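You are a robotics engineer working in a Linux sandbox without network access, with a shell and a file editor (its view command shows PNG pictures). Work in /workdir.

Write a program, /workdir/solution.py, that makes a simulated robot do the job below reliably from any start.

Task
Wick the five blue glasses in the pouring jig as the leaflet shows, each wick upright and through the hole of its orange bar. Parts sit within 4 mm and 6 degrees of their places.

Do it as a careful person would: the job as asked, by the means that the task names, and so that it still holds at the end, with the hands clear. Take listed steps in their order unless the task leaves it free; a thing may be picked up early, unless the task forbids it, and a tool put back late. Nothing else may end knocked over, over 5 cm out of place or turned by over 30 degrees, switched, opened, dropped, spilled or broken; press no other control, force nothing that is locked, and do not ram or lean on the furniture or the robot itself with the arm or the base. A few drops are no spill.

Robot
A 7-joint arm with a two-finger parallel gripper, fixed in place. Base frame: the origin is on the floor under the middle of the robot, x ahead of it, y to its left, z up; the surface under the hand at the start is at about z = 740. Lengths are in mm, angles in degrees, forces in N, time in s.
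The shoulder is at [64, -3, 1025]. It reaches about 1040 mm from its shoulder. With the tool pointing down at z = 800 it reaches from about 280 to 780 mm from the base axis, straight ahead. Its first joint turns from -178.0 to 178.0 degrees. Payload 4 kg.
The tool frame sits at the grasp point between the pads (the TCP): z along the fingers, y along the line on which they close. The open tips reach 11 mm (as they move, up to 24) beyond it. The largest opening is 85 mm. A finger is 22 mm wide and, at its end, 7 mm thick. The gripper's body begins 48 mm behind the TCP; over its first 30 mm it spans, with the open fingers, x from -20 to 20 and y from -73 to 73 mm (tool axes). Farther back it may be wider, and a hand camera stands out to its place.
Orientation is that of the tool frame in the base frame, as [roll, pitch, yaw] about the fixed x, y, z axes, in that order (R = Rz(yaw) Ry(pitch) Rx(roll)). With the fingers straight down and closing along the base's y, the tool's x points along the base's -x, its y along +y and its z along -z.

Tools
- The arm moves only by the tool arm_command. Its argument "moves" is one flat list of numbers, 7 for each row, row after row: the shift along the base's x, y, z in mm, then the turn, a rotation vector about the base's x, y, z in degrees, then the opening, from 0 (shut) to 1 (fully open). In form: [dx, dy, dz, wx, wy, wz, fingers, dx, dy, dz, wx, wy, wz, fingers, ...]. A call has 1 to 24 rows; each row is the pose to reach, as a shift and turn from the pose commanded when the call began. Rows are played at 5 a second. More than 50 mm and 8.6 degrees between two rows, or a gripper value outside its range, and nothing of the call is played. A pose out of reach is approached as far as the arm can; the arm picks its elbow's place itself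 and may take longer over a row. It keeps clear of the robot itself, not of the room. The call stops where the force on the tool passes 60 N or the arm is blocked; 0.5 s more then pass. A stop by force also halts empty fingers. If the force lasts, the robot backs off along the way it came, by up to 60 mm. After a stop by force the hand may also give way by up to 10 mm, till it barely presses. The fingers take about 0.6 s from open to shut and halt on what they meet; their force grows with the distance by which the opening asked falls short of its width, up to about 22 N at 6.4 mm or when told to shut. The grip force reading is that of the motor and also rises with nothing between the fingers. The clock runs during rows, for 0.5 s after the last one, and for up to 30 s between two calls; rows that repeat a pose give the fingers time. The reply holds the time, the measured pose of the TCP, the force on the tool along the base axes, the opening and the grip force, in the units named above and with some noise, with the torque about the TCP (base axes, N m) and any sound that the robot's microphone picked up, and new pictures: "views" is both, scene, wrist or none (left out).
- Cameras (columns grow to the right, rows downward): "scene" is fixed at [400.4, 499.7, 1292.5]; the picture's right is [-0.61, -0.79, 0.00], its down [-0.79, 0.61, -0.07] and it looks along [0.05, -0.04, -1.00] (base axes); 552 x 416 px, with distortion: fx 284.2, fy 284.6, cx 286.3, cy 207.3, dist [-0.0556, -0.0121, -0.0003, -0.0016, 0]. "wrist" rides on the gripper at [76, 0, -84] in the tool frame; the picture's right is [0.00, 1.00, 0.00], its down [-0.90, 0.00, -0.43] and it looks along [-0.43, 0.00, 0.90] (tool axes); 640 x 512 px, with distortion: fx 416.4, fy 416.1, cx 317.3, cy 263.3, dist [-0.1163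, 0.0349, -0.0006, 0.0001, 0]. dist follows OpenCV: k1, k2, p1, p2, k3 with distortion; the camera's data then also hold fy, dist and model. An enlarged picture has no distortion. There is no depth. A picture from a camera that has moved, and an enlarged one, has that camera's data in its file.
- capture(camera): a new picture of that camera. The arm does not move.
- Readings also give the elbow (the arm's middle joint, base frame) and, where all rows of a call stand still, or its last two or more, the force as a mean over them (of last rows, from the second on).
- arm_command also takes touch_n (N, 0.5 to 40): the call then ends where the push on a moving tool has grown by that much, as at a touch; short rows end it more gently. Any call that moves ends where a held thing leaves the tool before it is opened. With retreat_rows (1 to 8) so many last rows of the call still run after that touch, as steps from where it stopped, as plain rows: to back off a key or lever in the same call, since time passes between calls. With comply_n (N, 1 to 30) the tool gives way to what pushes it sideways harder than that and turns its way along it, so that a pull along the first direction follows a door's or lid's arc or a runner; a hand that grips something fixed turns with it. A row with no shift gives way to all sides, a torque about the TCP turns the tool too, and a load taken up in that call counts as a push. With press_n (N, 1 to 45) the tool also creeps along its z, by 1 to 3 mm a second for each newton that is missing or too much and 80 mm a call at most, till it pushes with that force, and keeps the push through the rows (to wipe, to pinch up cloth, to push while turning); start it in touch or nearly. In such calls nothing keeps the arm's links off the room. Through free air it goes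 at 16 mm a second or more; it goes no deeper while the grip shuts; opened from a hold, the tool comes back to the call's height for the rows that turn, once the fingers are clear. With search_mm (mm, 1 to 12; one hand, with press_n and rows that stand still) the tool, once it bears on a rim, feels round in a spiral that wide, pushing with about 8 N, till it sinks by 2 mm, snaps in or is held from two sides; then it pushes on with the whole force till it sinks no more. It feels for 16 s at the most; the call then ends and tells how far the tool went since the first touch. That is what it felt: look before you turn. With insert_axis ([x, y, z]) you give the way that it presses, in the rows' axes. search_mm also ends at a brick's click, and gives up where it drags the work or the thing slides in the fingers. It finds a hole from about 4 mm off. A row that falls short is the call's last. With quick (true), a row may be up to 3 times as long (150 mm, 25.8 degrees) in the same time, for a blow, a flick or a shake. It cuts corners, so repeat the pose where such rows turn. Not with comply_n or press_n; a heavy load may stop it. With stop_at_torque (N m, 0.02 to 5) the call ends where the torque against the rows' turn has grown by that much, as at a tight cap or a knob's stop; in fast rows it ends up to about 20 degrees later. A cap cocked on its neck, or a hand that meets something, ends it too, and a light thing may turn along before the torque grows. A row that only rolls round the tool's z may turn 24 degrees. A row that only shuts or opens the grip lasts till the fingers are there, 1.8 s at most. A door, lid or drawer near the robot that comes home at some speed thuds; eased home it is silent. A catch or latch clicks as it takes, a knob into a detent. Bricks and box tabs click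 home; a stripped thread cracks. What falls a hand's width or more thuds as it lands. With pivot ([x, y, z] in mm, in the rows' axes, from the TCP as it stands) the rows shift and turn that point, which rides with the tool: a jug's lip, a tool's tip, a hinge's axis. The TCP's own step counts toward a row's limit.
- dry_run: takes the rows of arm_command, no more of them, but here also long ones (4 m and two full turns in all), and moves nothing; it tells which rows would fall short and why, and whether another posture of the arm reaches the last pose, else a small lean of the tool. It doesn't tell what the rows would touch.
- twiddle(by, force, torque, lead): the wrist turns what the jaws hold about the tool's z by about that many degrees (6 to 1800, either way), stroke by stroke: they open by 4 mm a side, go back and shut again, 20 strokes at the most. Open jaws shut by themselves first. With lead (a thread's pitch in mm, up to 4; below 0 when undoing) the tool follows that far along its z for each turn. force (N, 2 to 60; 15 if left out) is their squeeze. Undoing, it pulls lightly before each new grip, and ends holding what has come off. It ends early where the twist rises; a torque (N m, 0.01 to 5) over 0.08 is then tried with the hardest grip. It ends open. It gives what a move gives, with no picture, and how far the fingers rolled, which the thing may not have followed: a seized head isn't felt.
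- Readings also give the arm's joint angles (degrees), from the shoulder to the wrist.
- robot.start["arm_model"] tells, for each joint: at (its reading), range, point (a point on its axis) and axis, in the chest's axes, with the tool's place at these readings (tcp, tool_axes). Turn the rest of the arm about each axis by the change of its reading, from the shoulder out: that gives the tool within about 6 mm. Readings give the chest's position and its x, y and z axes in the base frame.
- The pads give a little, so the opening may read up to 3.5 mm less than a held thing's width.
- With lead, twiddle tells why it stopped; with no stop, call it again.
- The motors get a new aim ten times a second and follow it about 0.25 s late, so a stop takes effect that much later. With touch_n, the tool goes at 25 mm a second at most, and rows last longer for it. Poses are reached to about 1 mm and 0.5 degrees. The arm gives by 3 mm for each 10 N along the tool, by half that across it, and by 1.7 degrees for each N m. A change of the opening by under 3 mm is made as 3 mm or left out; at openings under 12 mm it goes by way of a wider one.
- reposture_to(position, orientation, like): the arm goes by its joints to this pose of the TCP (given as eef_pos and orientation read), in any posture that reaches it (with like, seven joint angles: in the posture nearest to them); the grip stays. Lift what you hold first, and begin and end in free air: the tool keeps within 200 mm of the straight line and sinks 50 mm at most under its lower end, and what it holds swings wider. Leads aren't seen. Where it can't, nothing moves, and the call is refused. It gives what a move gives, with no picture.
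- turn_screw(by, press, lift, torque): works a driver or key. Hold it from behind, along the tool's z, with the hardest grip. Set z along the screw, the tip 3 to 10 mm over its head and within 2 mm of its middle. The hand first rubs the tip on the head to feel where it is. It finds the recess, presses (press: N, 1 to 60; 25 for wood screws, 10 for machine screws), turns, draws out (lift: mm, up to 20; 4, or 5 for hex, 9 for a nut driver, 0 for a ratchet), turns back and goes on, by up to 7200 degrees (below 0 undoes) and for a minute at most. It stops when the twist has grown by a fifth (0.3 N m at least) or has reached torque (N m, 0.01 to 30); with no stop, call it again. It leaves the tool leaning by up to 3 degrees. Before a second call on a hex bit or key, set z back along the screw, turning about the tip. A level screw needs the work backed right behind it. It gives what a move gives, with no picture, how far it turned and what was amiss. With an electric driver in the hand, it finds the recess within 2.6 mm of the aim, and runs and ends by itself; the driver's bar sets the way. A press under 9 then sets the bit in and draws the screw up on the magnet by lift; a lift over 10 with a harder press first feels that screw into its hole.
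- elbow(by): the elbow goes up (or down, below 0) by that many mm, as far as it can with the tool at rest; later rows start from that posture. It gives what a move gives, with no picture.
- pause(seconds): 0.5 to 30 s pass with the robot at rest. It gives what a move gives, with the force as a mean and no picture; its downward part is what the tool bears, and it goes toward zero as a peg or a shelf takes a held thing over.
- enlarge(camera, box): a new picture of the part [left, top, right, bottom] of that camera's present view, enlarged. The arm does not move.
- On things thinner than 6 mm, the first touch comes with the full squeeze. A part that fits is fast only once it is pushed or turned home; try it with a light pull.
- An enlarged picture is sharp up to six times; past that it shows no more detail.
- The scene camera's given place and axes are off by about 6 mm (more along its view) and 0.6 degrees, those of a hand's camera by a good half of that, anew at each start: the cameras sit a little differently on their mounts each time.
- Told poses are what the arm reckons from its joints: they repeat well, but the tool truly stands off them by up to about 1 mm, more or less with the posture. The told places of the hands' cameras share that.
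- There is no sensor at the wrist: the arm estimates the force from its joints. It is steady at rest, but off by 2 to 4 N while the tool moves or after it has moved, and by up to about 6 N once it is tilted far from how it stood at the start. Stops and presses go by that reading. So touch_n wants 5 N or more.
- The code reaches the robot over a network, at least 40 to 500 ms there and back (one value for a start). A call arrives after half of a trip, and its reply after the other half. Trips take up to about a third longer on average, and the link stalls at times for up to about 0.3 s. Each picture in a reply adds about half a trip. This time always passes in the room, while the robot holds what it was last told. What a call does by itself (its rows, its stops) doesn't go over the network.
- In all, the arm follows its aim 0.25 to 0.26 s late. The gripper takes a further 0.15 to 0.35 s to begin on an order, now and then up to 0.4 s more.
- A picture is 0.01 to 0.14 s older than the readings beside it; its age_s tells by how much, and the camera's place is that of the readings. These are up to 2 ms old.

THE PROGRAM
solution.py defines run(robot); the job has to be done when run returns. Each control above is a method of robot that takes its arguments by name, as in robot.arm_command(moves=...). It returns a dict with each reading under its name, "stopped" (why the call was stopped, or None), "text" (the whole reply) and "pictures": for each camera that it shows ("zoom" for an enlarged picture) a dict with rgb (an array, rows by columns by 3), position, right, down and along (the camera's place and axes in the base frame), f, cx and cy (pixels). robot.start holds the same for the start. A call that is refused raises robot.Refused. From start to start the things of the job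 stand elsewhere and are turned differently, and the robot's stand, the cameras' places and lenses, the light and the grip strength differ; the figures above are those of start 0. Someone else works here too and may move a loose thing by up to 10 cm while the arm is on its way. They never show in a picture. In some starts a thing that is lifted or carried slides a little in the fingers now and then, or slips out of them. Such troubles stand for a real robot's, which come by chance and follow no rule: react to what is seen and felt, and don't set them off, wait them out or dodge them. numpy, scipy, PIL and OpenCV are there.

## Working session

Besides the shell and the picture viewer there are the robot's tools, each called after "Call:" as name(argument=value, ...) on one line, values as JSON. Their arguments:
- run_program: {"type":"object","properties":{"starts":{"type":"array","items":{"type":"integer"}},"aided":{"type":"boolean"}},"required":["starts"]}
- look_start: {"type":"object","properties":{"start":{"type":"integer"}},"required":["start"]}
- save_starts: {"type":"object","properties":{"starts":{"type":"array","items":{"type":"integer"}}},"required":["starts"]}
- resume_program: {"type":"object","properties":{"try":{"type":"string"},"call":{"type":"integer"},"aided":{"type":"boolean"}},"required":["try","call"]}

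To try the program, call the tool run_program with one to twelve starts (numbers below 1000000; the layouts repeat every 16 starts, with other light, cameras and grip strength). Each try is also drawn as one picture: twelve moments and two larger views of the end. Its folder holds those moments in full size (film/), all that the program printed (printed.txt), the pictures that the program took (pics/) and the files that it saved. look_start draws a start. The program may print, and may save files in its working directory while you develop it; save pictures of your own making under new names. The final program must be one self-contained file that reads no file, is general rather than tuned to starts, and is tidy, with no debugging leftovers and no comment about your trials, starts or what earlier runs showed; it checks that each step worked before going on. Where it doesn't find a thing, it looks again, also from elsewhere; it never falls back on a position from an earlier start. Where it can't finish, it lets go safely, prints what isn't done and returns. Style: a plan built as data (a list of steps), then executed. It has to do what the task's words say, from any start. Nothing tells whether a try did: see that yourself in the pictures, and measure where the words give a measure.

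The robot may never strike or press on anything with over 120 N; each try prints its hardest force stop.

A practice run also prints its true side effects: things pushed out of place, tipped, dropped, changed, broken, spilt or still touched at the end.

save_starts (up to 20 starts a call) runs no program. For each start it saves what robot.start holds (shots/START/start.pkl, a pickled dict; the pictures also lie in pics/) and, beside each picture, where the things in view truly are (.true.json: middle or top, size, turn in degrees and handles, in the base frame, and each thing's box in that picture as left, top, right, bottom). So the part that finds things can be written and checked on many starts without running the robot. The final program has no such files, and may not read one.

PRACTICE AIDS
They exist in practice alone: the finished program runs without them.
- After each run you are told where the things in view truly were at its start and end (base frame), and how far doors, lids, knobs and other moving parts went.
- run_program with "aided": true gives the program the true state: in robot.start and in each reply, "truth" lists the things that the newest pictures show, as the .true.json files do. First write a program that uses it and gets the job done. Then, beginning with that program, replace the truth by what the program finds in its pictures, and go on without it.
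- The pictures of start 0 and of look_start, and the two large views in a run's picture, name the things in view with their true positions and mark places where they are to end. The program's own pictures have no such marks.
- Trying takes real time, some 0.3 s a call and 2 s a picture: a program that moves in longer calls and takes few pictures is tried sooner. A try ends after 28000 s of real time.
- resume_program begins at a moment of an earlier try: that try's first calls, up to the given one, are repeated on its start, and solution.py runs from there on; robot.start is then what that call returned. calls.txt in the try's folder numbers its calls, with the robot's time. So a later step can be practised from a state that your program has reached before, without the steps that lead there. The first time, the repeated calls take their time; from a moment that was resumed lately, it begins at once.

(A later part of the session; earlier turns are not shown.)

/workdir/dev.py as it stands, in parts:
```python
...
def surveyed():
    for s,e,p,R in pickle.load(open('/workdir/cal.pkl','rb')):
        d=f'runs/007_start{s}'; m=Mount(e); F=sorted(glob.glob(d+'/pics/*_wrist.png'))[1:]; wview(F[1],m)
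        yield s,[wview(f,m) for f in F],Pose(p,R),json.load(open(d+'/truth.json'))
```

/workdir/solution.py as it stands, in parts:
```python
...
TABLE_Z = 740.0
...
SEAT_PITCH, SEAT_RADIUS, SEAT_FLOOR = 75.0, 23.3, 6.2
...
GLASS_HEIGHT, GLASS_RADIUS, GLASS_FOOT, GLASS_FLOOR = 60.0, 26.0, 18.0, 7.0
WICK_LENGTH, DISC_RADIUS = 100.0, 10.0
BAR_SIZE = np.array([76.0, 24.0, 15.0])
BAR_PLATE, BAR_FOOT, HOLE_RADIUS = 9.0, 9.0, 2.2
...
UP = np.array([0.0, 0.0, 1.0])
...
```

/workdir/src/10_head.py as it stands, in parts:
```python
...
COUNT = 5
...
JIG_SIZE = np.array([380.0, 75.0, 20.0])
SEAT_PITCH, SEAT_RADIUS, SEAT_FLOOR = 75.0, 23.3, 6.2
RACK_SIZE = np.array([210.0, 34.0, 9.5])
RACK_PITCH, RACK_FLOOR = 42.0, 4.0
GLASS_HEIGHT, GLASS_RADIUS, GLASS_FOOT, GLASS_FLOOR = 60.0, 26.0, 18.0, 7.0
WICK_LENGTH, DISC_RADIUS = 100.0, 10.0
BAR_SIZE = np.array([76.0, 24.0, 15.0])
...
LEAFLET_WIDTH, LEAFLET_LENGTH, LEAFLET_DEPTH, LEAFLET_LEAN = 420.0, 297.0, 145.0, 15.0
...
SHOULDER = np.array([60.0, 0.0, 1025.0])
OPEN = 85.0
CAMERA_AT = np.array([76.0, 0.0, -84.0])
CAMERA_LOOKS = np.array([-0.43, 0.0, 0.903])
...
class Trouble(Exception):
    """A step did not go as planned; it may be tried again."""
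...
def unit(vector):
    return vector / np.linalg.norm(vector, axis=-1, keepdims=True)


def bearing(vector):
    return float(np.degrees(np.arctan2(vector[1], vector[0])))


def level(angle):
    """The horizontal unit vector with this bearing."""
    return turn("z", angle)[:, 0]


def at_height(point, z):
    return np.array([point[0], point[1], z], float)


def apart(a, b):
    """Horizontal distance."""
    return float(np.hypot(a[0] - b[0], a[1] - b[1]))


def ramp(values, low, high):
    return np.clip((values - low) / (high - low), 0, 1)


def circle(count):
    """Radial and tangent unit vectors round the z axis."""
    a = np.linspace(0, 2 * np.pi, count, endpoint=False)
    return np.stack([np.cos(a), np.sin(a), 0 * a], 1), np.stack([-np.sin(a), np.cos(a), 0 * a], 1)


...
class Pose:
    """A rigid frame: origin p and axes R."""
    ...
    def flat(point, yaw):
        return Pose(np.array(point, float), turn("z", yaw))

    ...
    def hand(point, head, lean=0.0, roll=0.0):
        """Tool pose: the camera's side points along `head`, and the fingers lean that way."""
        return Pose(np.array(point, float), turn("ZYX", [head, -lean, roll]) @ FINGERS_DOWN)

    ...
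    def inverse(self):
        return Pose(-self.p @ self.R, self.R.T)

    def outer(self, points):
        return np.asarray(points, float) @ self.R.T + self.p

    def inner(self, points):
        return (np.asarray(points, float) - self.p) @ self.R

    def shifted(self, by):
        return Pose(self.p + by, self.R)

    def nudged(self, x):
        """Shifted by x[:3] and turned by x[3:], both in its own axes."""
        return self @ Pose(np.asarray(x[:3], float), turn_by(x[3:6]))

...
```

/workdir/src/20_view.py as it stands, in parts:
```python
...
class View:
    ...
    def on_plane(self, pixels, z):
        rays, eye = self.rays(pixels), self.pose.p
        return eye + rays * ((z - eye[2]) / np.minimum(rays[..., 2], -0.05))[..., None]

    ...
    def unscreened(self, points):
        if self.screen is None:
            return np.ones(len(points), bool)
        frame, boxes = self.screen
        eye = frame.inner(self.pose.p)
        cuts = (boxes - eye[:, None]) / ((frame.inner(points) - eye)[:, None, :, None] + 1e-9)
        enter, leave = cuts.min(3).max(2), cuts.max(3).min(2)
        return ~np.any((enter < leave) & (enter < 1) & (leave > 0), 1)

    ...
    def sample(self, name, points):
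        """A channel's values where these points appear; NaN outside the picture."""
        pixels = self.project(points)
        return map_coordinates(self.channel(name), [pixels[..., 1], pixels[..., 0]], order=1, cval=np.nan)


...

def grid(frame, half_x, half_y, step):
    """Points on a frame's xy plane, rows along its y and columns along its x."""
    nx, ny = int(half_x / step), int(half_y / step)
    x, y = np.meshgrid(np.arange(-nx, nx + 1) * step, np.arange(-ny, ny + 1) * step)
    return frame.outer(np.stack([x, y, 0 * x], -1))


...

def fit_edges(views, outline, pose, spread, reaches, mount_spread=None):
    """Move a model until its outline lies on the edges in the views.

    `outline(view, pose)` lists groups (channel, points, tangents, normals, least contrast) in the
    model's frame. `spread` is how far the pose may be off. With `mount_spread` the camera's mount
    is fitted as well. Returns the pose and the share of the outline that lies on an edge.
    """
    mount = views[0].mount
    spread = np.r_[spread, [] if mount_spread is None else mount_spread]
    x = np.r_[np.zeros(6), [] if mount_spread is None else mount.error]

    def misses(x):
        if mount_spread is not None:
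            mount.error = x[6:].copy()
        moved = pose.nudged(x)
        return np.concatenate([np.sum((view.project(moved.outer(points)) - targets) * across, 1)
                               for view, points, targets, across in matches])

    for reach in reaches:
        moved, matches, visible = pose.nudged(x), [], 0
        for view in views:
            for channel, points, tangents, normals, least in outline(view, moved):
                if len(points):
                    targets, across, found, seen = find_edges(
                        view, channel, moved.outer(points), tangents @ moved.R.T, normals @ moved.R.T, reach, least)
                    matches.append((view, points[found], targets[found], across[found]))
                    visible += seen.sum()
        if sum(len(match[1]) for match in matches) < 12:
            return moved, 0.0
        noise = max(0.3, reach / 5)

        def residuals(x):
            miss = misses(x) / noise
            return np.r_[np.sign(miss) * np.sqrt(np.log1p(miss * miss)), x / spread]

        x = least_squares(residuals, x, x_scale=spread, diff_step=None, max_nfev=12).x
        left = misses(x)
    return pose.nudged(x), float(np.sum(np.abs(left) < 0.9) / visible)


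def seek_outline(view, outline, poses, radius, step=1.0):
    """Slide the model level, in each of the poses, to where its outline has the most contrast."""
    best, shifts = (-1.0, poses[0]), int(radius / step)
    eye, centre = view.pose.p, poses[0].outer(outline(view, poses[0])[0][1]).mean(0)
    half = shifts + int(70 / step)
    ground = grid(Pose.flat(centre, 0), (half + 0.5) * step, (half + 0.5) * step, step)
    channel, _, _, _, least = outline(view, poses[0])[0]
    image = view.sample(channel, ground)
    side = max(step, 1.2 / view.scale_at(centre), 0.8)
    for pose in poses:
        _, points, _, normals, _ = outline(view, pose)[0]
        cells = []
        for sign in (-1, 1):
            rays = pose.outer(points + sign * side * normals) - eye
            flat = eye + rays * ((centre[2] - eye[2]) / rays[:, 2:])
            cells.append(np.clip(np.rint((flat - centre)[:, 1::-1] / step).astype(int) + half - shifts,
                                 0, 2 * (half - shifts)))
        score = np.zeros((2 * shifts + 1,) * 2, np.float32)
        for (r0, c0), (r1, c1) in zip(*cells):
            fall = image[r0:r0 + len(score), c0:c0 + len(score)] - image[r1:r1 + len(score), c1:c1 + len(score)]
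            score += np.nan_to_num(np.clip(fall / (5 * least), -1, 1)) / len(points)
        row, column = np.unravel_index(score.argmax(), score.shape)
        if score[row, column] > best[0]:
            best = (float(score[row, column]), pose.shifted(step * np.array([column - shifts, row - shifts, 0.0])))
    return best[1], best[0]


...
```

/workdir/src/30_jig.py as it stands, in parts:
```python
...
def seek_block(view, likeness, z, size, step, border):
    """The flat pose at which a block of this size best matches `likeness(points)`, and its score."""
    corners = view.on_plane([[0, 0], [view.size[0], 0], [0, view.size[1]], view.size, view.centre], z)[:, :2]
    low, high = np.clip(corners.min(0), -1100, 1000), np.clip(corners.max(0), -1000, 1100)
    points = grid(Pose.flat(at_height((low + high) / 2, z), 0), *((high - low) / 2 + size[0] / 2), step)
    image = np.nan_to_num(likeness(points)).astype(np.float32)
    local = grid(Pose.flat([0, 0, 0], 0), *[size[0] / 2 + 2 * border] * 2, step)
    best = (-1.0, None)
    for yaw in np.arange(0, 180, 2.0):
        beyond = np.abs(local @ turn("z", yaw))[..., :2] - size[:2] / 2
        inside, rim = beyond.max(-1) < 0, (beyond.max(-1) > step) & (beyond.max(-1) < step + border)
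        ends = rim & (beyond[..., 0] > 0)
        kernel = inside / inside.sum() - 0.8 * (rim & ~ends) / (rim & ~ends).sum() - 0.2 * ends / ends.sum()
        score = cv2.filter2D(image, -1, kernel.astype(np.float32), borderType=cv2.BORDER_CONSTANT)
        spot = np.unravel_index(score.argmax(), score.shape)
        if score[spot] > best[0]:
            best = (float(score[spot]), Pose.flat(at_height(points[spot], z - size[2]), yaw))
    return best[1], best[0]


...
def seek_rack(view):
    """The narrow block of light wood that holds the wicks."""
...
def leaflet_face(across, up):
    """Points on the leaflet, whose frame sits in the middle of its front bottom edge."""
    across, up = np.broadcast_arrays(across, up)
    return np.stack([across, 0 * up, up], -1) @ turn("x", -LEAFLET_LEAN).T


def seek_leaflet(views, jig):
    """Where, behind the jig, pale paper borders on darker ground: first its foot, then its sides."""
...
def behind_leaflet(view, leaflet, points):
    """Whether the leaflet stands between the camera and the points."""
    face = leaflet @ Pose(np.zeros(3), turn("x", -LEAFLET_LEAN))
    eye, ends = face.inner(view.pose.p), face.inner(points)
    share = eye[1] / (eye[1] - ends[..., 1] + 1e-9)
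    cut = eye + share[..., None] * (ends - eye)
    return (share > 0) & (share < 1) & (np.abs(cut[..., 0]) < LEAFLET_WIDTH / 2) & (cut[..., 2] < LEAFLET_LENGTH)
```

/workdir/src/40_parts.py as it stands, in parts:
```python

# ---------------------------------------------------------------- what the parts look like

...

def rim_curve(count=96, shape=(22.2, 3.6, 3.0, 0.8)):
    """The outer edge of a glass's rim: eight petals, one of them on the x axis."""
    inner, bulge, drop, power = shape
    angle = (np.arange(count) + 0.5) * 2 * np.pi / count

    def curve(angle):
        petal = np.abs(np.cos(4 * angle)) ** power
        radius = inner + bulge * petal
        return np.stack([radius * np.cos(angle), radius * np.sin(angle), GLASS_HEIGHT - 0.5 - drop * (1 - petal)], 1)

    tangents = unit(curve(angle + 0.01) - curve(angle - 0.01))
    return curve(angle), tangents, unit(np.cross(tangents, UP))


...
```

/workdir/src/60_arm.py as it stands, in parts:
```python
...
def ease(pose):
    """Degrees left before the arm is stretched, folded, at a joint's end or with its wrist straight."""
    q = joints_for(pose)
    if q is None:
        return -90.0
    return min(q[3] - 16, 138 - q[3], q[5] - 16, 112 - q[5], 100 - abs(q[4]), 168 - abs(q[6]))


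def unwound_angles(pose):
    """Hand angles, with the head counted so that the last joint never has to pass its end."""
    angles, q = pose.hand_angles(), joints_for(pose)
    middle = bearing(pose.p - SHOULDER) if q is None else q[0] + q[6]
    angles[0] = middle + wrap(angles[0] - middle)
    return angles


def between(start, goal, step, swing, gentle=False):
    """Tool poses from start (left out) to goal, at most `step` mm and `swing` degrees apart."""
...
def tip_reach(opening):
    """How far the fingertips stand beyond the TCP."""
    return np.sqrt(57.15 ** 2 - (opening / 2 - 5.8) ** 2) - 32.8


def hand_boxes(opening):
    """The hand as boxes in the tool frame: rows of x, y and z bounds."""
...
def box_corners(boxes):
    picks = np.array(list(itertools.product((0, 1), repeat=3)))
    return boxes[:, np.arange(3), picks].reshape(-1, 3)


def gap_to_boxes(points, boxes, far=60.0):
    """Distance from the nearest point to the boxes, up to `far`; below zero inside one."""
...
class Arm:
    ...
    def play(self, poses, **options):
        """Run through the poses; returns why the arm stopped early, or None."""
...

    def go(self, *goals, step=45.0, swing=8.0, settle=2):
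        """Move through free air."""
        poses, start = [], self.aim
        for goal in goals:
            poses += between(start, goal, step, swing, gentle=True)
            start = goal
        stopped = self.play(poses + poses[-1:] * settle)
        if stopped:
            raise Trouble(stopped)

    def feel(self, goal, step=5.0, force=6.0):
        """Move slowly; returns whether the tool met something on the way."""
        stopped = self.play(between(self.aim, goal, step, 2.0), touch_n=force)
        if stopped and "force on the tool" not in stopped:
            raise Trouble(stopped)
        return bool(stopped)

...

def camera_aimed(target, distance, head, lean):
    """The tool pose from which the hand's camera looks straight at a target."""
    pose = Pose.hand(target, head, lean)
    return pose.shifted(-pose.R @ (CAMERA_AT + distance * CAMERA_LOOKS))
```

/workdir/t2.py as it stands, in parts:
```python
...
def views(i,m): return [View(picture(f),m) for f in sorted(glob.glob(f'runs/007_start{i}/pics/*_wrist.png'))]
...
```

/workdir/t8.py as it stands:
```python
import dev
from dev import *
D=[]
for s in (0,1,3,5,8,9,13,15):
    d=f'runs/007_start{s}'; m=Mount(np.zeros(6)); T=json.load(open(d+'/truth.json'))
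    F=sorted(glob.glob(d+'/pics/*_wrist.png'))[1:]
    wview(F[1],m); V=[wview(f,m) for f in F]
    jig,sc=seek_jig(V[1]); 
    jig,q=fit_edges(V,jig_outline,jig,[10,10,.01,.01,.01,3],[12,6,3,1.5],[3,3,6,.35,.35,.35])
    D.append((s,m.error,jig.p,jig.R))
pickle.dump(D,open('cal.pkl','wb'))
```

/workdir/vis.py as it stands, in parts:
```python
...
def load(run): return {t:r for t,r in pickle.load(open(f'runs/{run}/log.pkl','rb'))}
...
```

```bash
cd /workdir && python - <<'E'
s=open('src/20_view.py').read()
s=s.replace('''def fit_edges(views, outline, pose, spread, reaches, mount_spread=None):''','''def fit_edges(views, outline, pose, spread, reaches, about=None, mount_spread=None):''')
s=s.replace('''    model's frame. `spread` is how far the pose may be off. With `mount_spread` the camera's mount
    is fitted as well. Returns the pose and the share of the outline that lies on an edge.
    """
    mount = views[0].mount
''','''    model's frame. `spread` is how far the pose may be shifted and turned, in its own frame or in
    the frame `about`. With `mount_spread` the camera's mount is fitted as well. Returns the pose
    and the share of the outline in sight that lies on an edge.
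    """
    mount, about = views[0].mount, about or pose
    local = about.inverse() @ pose
''')
s=s.replace("        moved = pose.nudged(x)\n","        moved = about.nudged(x) @ local\n")
s=s.replace("moved, matches, visible = pose.nudged(x), [], 0","moved, matches, visible, total = about.nudged(x) @ local, [], 0, 0")
s=s.replace("                    visible += seen.sum()\n","                    visible, total = visible + seen.sum(), total + len(seen)\n")
s=s.replace("    return pose.nudged(x), float(np.sum(np.abs(left) < 0.9) / visible)","    return about.nudged(x) @ local, float(np.sum(np.abs(left) < 0.9) / max(visible, 0.6 * total / len(views)))")
s=s.replace('''def grid(frame''','''def ground_of(view, z, step, margin=0.0):
    """A level grid of points over all that a view shows at this height within the robot's reach."""
    corners = view.on_plane([[0, 0], [view.size[0], 0], [0, view.size[1]], view.size, view.centre], z)[:, :2]
    low, high = np.clip(corners.min(0), -1100, 1000), np.clip(corners.max(0), -1000, 1100)
    return grid(Pose.flat(at_height((low + high) / 2, z), 0), *((high - low) / 2 + margin), step)


def grid(frame''')
s=s.replace("    image = view.sample(channel, ground)\n","    image = np.where(view.unscreened(ground), view.sample(channel, ground), np.nan)\n")
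s=s.replace('''            return np.ones(len(points), bool)
''','''            return np.ones(np.shape(points)[:-1], bool)
''')
s=s.replace('''[:, None, :, None] + 1e-9)
        enter, leave = cuts.min(3).max(2), cuts.max(3).min(2)
        return ~np.any((enter < leave) & (enter < 1) & (leave > 0), 1)''','''[..., None, :, None] + 1e-9)
        enter, leave = cuts.min(-1).max(-1), cuts.max(-1).min(-1)
        return ~np.any((enter < leave) & (enter < 1) & (leave > 0), -1)''')
open('src/20_view.py','w').write(s)
s=open('src/30_jig.py').read()
a=s.index("    corners = view.on_plane"); b=s.index("    image = np.nan_to_num(likeness")
s=s[:a]+"    points = ground_of(view, z, step, size[0] / 2)\n"+s[b:]
open('src/30_jig.py','w').write(s)
s=open('src/40_parts.py').read()
s=s[:s.index('def rim_curve')].replace("what the parts look like","the parts")+'''def rim_curve(count=96):
    """The outer edge of a glass's rim: eight petals, one of them on the x axis."""
    def curve(angle):
        petal = np.abs(np.cos(4 * angle)) ** 0.75
        radius = GLASS_RADIUS - 3.8 * (1 - petal)
        return np.stack([radius * np.cos(angle), radius * np.sin(angle), GLASS_HEIGHT - 0.5 - 3 * (1 - petal)], 1)

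    angle = (np.arange(count) + 0.5) * 2 * np.pi / count
    tangents = unit(curve(angle + 0.01) - curve(angle - 0.01))
    return curve(angle), tangents, unit(np.cross(tangents, UP))


RIM = rim_curve()


def glass_outline(view, pose):
    return [("cold", *RIM, 0.008)]


def wick_outline(view, pose):
    """The edge of the wick's metal foot."""
    radial, tangents = circle(40)
    return [("blue", radial * DISC_RADIUS + UP, tangents, radial, 0.03)]


def block_cloud(size, spacing):
    """Points on the top and the sides of a block."""
    half = np.asarray(size, float) / 2
    points = np.stack(np.meshgrid(*[np.linspace(-h, h, int(2 * h / spacing) + 2) for h in half]), -1).reshape(-1, 3)
    return points[np.any(np.abs(points[:, :2]) == half[:2], 1) | (points[:, 2] == half[2])] + half[2] * UP


def round_cloud(*rings):
    """Points on rings round the z axis, each given by its radius and height."""
    return np.concatenate([circle(int(radius) + 1)[0] * radius + z * UP for radius, z in rings])


@dataclass(eq=False)
class Kind:
    """A kind of part. Its frame sits in the middle of its underside."""
    name: str
    size: np.ndarray
    cloud: np.ndarray
    outline: Callable
    colour: Callable
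    symmetry: float
    seated_z: float
    seated_yaw: float


GLASS = Kind("glass", np.array([2 * GLASS_RADIUS, 2 * GLASS_RADIUS, GLASS_HEIGHT]),
             round_cloud(*zip(np.linspace(GLASS_FOOT, GLASS_RADIUS, 7), np.linspace(0, GLASS_HEIGHT, 7))),
             glass_outline, lambda view, points: ramp(view.sample("cold", points), 0.03, 0.09),
             45.0, SEAT_FLOOR, 0.0)
WICK = Kind("wick", np.array([2 * DISC_RADIUS, 2 * DISC_RADIUS, WICK_LENGTH]),
            round_cloud((DISC_RADIUS, 1), *[(1.5, z) for z in np.linspace(5, WICK_LENGTH, 16)]),
            wick_outline, None,
            0.0, SEAT_FLOOR + GLASS_FLOOR, 0.0)
BAR = Kind("bar", BAR_SIZE, block_cloud(BAR_SIZE, 7.0),
           bar_outline, lambda view, points: (ramp(view.sample("warm", points), 0.2, 0.35)
                                              * ramp(view.sample("red", points), 0.14, 0.2)
                                              * ramp(view.sample("light", points), -0.55, -0.35)),
           180.0, SEAT_FLOOR + GLASS_HEIGHT + BAR_PLATE - BAR_SIZE[2], 90.0)


@dataclass(eq=False)
class Part:
    kind: Kind
    pose: Pose

    @property
    def cloud(self):
        return self.pose.outer(self.kind.cloud)

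    @property
    def middle(self):
        return self.pose.outer(self.kind.size[2] / 2 * UP)


STANDING = [6, 6, 0.01, 0.01, 0.01, 5]


def locate(kind, view, near, radius):
    """The upright pose, within `radius` of `near` and at its height, that fits best, and how well."""
    yaws = np.arange(0, max(kind.symmetry, 1), 5.0)
    pose, _ = seek_outline(view, kind.outline, [Pose.flat(near, yaw) for yaw in yaws], radius)
    return fit_edges([view], kind.outline, pose, STANDING, [2.5, 1.2])


def patches(kind, view):
    """Rough places on the table where a view shows a patch of this kind's colour."""
    ground = ground_of(view, TABLE_Z + 0.75 * kind.size[2], 4.0)
    colour = cv2.GaussianBlur(np.nan_to_num(kind.colour(view, ground)).astype(np.float32), (0, 0), 3.0)
    return ground[(colour == maximum_filter(colour, 9)) & (colour > 0.3)]
'''
open('src/40_parts.py','w').write(s)
E
sed -i 's/\[12,6,3,1.5\],\[3,3,6/[12,6,3,1.5],None,[3,3,6/' t8.py t6.py
cat > t10.py <<'E'
from dev import *
import time
for s,V,jig,T in surveyed():
    lf,_=seek_leaflet(V[:3],jig); t0=time.time()
    for kind,nm in ((GLASS,'flower'),(BAR,'bar')):
        TT=[t for t in T if nm in t['name']]; good={}; bad=[]
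        for k,v in enumerate(V[:3]):
            for p in patches(kind,v):
                if behind_leaflet(v,lf,p): continue
                pose,q=locate(kind,v,at_height(p,TABLE_Z),28)
                d=[apart(pose.p,t['centre']) for t in TT]; i=int(np.argmin(d))
                if d[i]<6: good.setdefault(i,[]).append((round(q,2),round(d[i],1)))
                else: bad.append((round(q,2),round(d[i])))
        print(s,kind.name,len(TT),[max(good.get(i,[(0,0)])) for i in range(len(TT))],'bad',len(bad),sorted(bad)[-3:])
    rk,_=seek_rack(V[2]); rk,_=fit_edges(V[2:3],rack_outline,rk,STANDING,[5,2.5,1.5])
    W=[t['centre'] for t in T if 'long' in t['name']]; o=[]
    for k in range(5):
        pose,q=locate(WICK,V[2],rk.outer([(k-2)*42,0,4]),4); o.append((round(q,2),round(min(apart(pose.p,w) for w in W),1)))
    print('  wick',o,round(time.time()-t0,1))
E
python t10.py
```

```text
0 glass 5 [(0.62, 0.8), (0.65, 0.7), (0.57, 0.7), (0.67, 1.1), (0.77, 1.1)] bad 2 [(0.33, 27), (0.37, 32)]
0 bar 5 [(0.98, 0.6), (0.9, 1.4), (0.81, 0.4), (0.84, 0.5), (0.95, 1.3)] bad 0 []
  wick [(1.0, 0.6), (1.0, 0.6), (1.0, 0.8), (0.95, 0.8), (1.0, 0.5)] 3.4
1 glass 5 [(0.66, 0.8), (0.94, 1.4), (0.76, 1.2), (0.82, 0.3), (0.78, 0.8)] bad 2 [(0.33, 21), (0.33, 28)]
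1 bar 5 [(0.89, 0.5), (0.99, 1.8), (0.94, 1.2), (1.0, 1.1), (1.0, 0.7)] bad 0 []
  wick [(1.0, 1.0), (1.0, 1.6), (1.0, 1.6), (0.97, 1.3), (0.95, 1.1)] 3.5
3 glass 5 [(0.65, 0.8), (0.35, 4.2), (0.81, 0.9), (0.72, 0.4), (0.75, 0.0)] bad 1 [(0.0, 187)]
3 bar 5 [(0.97, 0.8), (0.78, 1.2), (0.97, 0.6), (0.99, 0.6), (0.84, 0.4)] bad 0 []
  wick [(1.0, 0.6), (1.0, 0.6), (1.0, 0.7), (0.45, 1.3), (0.97, 0.2)] 3.7
5 glass 5 [(0.7, 2.8), (0.74, 1.4), (0.88, 1.1), (0.77, 2.4), (0.84, 2.5)] bad 2 [(0.24, 24), (0.43, 35)]
5 bar 5 [(0.83, 1.3), (0.97, 1.1), (1.0, 0.8), (1.0, 0.9), (0.95, 0.9)] bad 1 [(0.28, 41)]
  wick [(1.0, 1.9), (1.0, 1.7), (1.0, 1.3), (0.97, 1.2), (0.97, 1.1)] 3.8
8 glass 5 [(0.58, 0.5), (0.83, 1.7), (0.56, 0.9), (0.73, 1.4), (0.66, 1.3)] bad 1 [(0.3, 33)]
8 bar 5 [(0.7, 1.7), (0.73, 1.5), (0.86, 1.5), (0.9, 3.0), (1.0, 1.2)] bad 1 [(0.38, 7)]
  wick [(1.0, 2.8), (0.97, 2.3), (1.0, 1.9), (0.97, 2.0), (0.95, 1.6)] 3.7
9 glass 5 [(0.69, 1.0), (0.64, 2.1), (0.7, 0.5), (0.71, 0.9), (0.73, 1.6)] bad 2 [(0.3, 31), (0.33, 29)]
9 bar 5 [(0.93, 1.1), (0.66, 1.5), (0.9, 2.3), (0.95, 1.0), (0.69, 0.4)] bad 0 []
  wick [(0.97, 0.8), (1.0, 0.9), (1.0, 0.9), (0.97, 1.0), (0.97, 0.9)] 3.4
13 glass 5 [(0.59, 1.5), (0.69, 0.5), (0.56, 1.1), (0.69, 0.5), (0.75, 1.1)] bad 1 [(0.38, 29)]
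13 bar 5 [(0.91, 0.8), (0.82, 0.7), (0.95, 0.5), (0.72, 0.5), (0.7, 0.8)] bad 0 []
  wick [(1.0, 0.9), (1.0, 0.9), (1.0, 0.5), (1.0, 0.3), (0.97, 1.0)] 3.5
15 glass 5 [(0.55, 1.8), (0.58, 1.6), (0.81, 1.8), (0.66, 2.5), (0.72, 2.3)] bad 3 [(0.37, 24), (0.43, 23), (0.48, 30)]
15 bar 5 [(0.95, 3.6), (0.73, 1.8), (0.86, 2.2), (0.99, 2.0), (0.92, 2.6)] bad 0 []
  wick [(1.0, 1.7), (1.0, 2.5), (1.0, 2.2), (0.93, 2.1), (0.97, 2.0)] 3.6
```

```bash
cd /workdir && cat >> src/40_parts.py <<'E'


def locate_held(kind, view, tool, held):
    """The part's pose in the tool frame, allowing for a slide since it was at `held`, and the fit."""
    yaws = np.arange(-20, 21, 5.0) if kind is GLASS else [0.0]
    poses = [(tool.nudged([0, 0, 0, 0, swing, 0]) @ held @ Pose.flat([0, 0, 0], yaw)).shifted(-sink * UP)
             for sink in (0, 4, -3, 8, 13) for swing in (0, 5, -5, 11, -11, 18, -18) for yaw in yaws]
    pose, _ = seek_outline(view, kind.outline, poses, 3.0)
    pose, share = fit_edges([view], kind.outline, pose, [3, 1, 4, 1.5, 5, 5 if kind is GLASS else 1.5],
                            [2.5, 1.2, 0.8], about=tool)
    return tool.inverse() @ pose, share


def rod_outline(view, pose):
    """The two sides of a wick's upper end."""
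    axis = np.outer(np.linspace(WICK_LENGTH - 30, WICK_LENGTH - 3, 14), UP)
    side = unit(np.cross(UP, pose.inner(view.pose.p)))
    normals = np.repeat([side, -side], len(axis), 0)
    return [("blue", np.r_[axis, axis] + ROD_RADIUS * normals, np.tile(UP, (len(normals), 1)), normals, 0.02)]
E
sed -i 's/^WICK_LENGTH, DISC_RADIUS = 100.0, 10.0/WICK_LENGTH, ROD_RADIUS, DISC_RADIUS = 100.0, 1.5, 10.0/' src/10_head.py
sed -i 's/\*\[(1.5, z) for z in/*[(ROD_RADIUS, z) for z in/' src/40_parts.py
python - <<'E'
s=open('/workdir/src/60_arm.py').read()
a=s.index('    def go(self'); b=s.index('    def feel(self')
s=s[:a]+'''    def go(self, *goals, step=40.0, settle=3):
        """Move through free air."""
        poses, start = [], self.aim
        for goal in goals:
            poses += between(start, goal, step, 8.0, gentle=True) + [goal]
            start = goal
        stopped = self.play(poses + poses[-1:] * settle)
        if stopped:
            raise Trouble(stopped)

'''+s[b:]
s=s.replace('''def camera_aimed(target, distance, head, lean):
    """The tool pose from which the hand's camera looks straight at a target."""
    pose = Pose.hand(target, head, lean)
    return pose.shifted(-pose.R @ (CAMERA_AT + distance * CAMERA_LOOKS))''','''def camera_aimed(target, distance, head, lean):
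    """The tool pose from which the hand's camera looks at a target, or the nearest within easy reach."""
    pose = Pose.hand(target, head, lean)
    pose = pose.shifted(-pose.R @ (CAMERA_AT + distance * CAMERA_LOOKS))
    outward = level(bearing(pose.p - SHOULDER))
    tries = (pose.shifted(by * outward) for by in sorted(range(-400, 200, 10), key=abs))
    return next((near for near in tries if ease(near) >= 8), pose)''')
open('/workdir/src/60_arm.py','w').write(s)
E
cat > src/70_bench.py <<'E'


# ---------------------------------------------------------------- planning

HOVER = 70.0
LEANS = (0, 10, -10, 20, -20, 30, -30, 40, -40, 50)


@dataclass(eq=False)
class Grasp:
    """A part's pose in the tool frame, its width between the pads and the opening that clears it."""
    held: Pose
    width: float
    opening: float
    penalty: float = 0.0
    fits_jig: bool = True

    def tool(self, pose):
        return pose @ self.held.inverse()


def grasps(kind):
    """The ways to hold a part that stands upright."""
    for lean in LEANS:
        sine, cosine = np.sin(np.radians(lean)), np.cos(np.radians(lean))
        penalty = abs(lean) / 12 + 0.5 * (lean < 0)
        if kind is BAR:
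            for head, width in ((90, BAR_SIZE[0]), (270, BAR_SIZE[0]), (0, BAR_SIZE[1]), (180, BAR_SIZE[1])):
                tip = tip_reach(width)
                tcp = (2.5 + tip * cosine + 11 * abs(sine)) * UP - (tip - 8) * sine * level(head)
                yield Grasp(Pose.hand(tcp, head, lean).inverse(), width, min(width + 14, OPEN), penalty,
                            fits_jig=width == BAR_SIZE[0])
            continue
        for head in range(0, 360, 15):
            if kind is GLASS:
                yield Grasp(Pose.hand((GLASS_HEIGHT - 8) * UP, head, lean).inverse(), 2 * GLASS_RADIUS - 1, 66, penalty)
            else:
                hidden = 4.0 * (lean > 10)  # the shut fingers would hide the wick's foot from the camera
                yield Grasp(Pose.hand((WICK_LENGTH - 14) * UP, head, lean).inverse(), 2 * ROD_RADIUS, 22, penalty + hidden)


def alike(kind, pose):
    """The poses that look the same as this one."""
    return [pose @ Pose.flat([0, 0, 0], yaw) for yaw in np.arange(0, 360, kind.symmetry or 15)]


def fixture_cloud(size):
    """A block with the tabs by which it is screwed down."""
    return np.r_[block_cloud(size, 6.0), block_cloud([size[0] + 46, 22, 6], 8.0)]


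def leaflet_cloud():
    across, up = np.meshgrid(np.linspace(-0.5, 0.5, 43) * LEAFLET_WIDTH, np.linspace(0, LEAFLET_LENGTH, 31))
    base = block_cloud([LEAFLET_WIDTH, LEAFLET_DEPTH, 4], 12.0) + [0, LEAFLET_DEPTH / 2, 0]
    return np.r_[leaflet_face(across, up).reshape(-1, 3), base]


class Bench:
    """What is known to stand on the table, and where that leaves room for the hand."""

    def __init__(self, jig, leaflet):
        self.jig, self.leaflet, self.rack = jig, leaflet, None
        self.loose, self.seated = [], {}
        self.span = np.array([-0.5, 0.5]) * JIG_SIZE[0]

    def place_of(self, kind, seat):
        """Where a part belongs."""
        return self.jig @ Pose.flat([(seat - (COUNT - 1) / 2) * SEAT_PITCH, 0, kind.seated_z], kind.seated_yaw)

    def pockets(self):
        """Where the wicks stand in their rack."""
        return [self.rack.outer([(k - (COUNT - 1) / 2) * RACK_PITCH, 0, RACK_FLOOR]) for k in range(COUNT)]

    def parts(self, kind):
        return [part for part in self.loose + list(self.seated.values()) if part.kind is kind]

    def add(self, part):
        self.loose.append(part)
        along = self.jig.inner(part.cloud)[:, 0]
        self.span = np.array([min(self.span[0], along.min()), max(self.span[1], along.max())])

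    def cloud(self, without=None):
        clouds = [self.jig.outer(fixture_cloud(JIG_SIZE)), self.leaflet.outer(leaflet_cloud())]
        if self.rack is not None:
            clouds.append(self.rack.outer(fixture_cloud(RACK_SIZE)))
        return np.concatenate(clouds + [part.cloud for part in self.loose + list(self.seated.values())
                                        if part is not without])

    def strain(self, tool, opening, cloud):
        """How awkward it is to come straight down to a tool pose; infinite if it cannot be done."""
        room = min(ease(tool), ease(tool.shifted(HOVER * UP)))
        boxes = hand_boxes(opening)
        corners = tool.outer(box_corners(boxes))
        if room < 3 or corners[:, 2].min() < TABLE_Z + 1.5:
            return np.inf
        near = cloud[np.hypot(*(cloud - tool.p)[:, :2].T) < 260]
        gap = min(gap_to_boxes(tool.shifted(rise * UP).inner(near), boxes, 25.0) for rise in np.linspace(0, HOVER, 6))
        if gap < 3:
            return np.inf
        # Nothing is known about what stands beyond the outermost parts, so the hand keeps between them.
        along, back = self.jig.inner(corners)[:, :2].T
        beyond = max(self.span[0] - along.min(), along.max() - self.span[1], back.max() - LEAFLET_DEPTH - 60, 0)
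        return 25 / room + 30 / gap + beyond / 10

    def best_placing(self, kind, grasp, place, cloud, known=None):
        """The cost and the part's pose for the easiest way to put a held part down at a place."""
        known, options = {} if known is None else known, []
        for pose in alike(kind, place):
            tool = grasp.tool(pose)
            key = (*np.rint(tool.R[:, 0] * 100), *np.rint(tool.R[:, 2] * 100))
            if key not in known:
                known[key] = self.strain(tool, grasp.opening, cloud)
            options.append((known[key], pose))
        return min(options, key=lambda option: option[0])

    def best_grasp(self, parts, place, hand):
        """The easiest part to fetch and how; one that cannot go straight to its place comes last."""
        best, known, everything = (np.inf, None, None), {}, self.cloud()
        for part in parts:
            cloud, far = self.cloud(without=part), apart(part.pose.p, SHOULDER) / 100
            for grasp in grasps(part.kind):
                tool = grasp.tool(part.pose)
                cost = far + grasp.penalty + abs(unwound_angles(tool)[0] - unwound_angles(hand)[0]) / 150
                if cost < best[0]:
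                    cost += self.strain(tool, grasp.opening, cloud)
                if cost < best[0]:
                    around = cloud if apart(part.pose.p, place.p) < 100 else everything
                    placing = self.best_placing(part.kind, grasp, place, around, known if around is everything else None)
                    cost += min(placing[0] if grasp.fits_jig else np.inf, 12.0)
                    if cost < best[0]:
                        best = (cost, part, grasp)
        return best[1], best[2]

    def free_spot(self, kind, grasp):
        """A pose on the table, just in front of the jig, with plenty of room round it."""
        cloud, best = self.cloud(), (np.inf, None)
        spots = [self.jig.outer([along, back, 0]) for along in range(-210, 211, 30) for back in (-100, -130)]
        for spot in sorted(spots, key=lambda spot: -min(np.hypot(*(cloud - spot)[:, :2].T).min(), 75))[:6]:
            room = np.hypot(*(cloud - spot)[:, :2].T).min() - kind.size[0] / 2
            for yaw in range(0, 180, 30) if room > 5 else ():
                cost, pose = self.best_placing(kind, grasp, Pose.flat(spot, self.jig.yaw + yaw), cloud)
                if cost + 100 / room < best[0]:
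                    best = (cost + 100 / room, pose)
        return best[1]

    def route(self, start, goal, opening, load=None):
        """The corners of a low path on which the hand and its load, a part in the tool frame, stay clear."""
        cloud, boxes = self.cloud(), hand_boxes(opening)

        def gap(tool):
            near = cloud[np.hypot(*(cloud - tool.p)[:, :2].T) < 320]
            gaps = [gap_to_boxes(tool.inner(near), boxes, 25.0)]
            if load is not None:
                bounds = np.stack([load.kind.cloud.min(0), load.kind.cloud.max(0)], 1)[None]
                gaps.append(gap_to_boxes((tool @ load.pose).inner(near), bounds, 25.0))
            return min(gaps)

        def clear(first, last, margin):
            return all(ease(pose) > -3 and gap(pose) > margin for pose in between(first, last, 12.0, 6.0))

        first, last = unwound_angles(start), unwound_angles(goal)
        middle, ends = (start.p + goal.p) / 2, (min(gap(start) - 2, 18), min(gap(goal) - 2, 18))
        options = itertools.product((0, 25, 50, 80, 120, 170, 230), (0, 50, 100, 160, -60), (1, 0))
        for rise, detour, leaning in sorted(options, key=lambda o: o[0] + 0.8 * abs(o[1]) + 40 * (1 - o[2])):
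            z = max(start.p[2], goal.p[2]) + rise
            way = [Pose(at_height(pose.p, z), pose.R) for pose in (start, goal)]
            if detour or not leaning:
                via = at_height(middle - detour * self.jig.R[:, 1], z)
                way.insert(1, Pose.hand(via, *((first + last) / 2 * [1, leaning, leaning])))
            if (all(clear(one, other, min(ends) if z - min(start.p[2], goal.p[2]) < 1 or not rise and
                          max(gap(way[0]), gap(way[-1])) < 18 else min(18, gap(way[0]) - 2, gap(way[-1]) - 2))
                    for one, other in zip(way, way[1:]))
                    and clear(start, way[0], min(ends[0], 2)) and clear(way[-1], goal, min(ends[1], 2))):
                way = [start] + way + [goal]
                return [pose for before, pose in zip(way, way[1:])
                        if pose is goal or np.linalg.norm(pose.p - before.p) > 0.5 or not np.allclose(pose.R, before.R)]
        raise Trouble("found no clear path")
E
```

```text
(no output)
```

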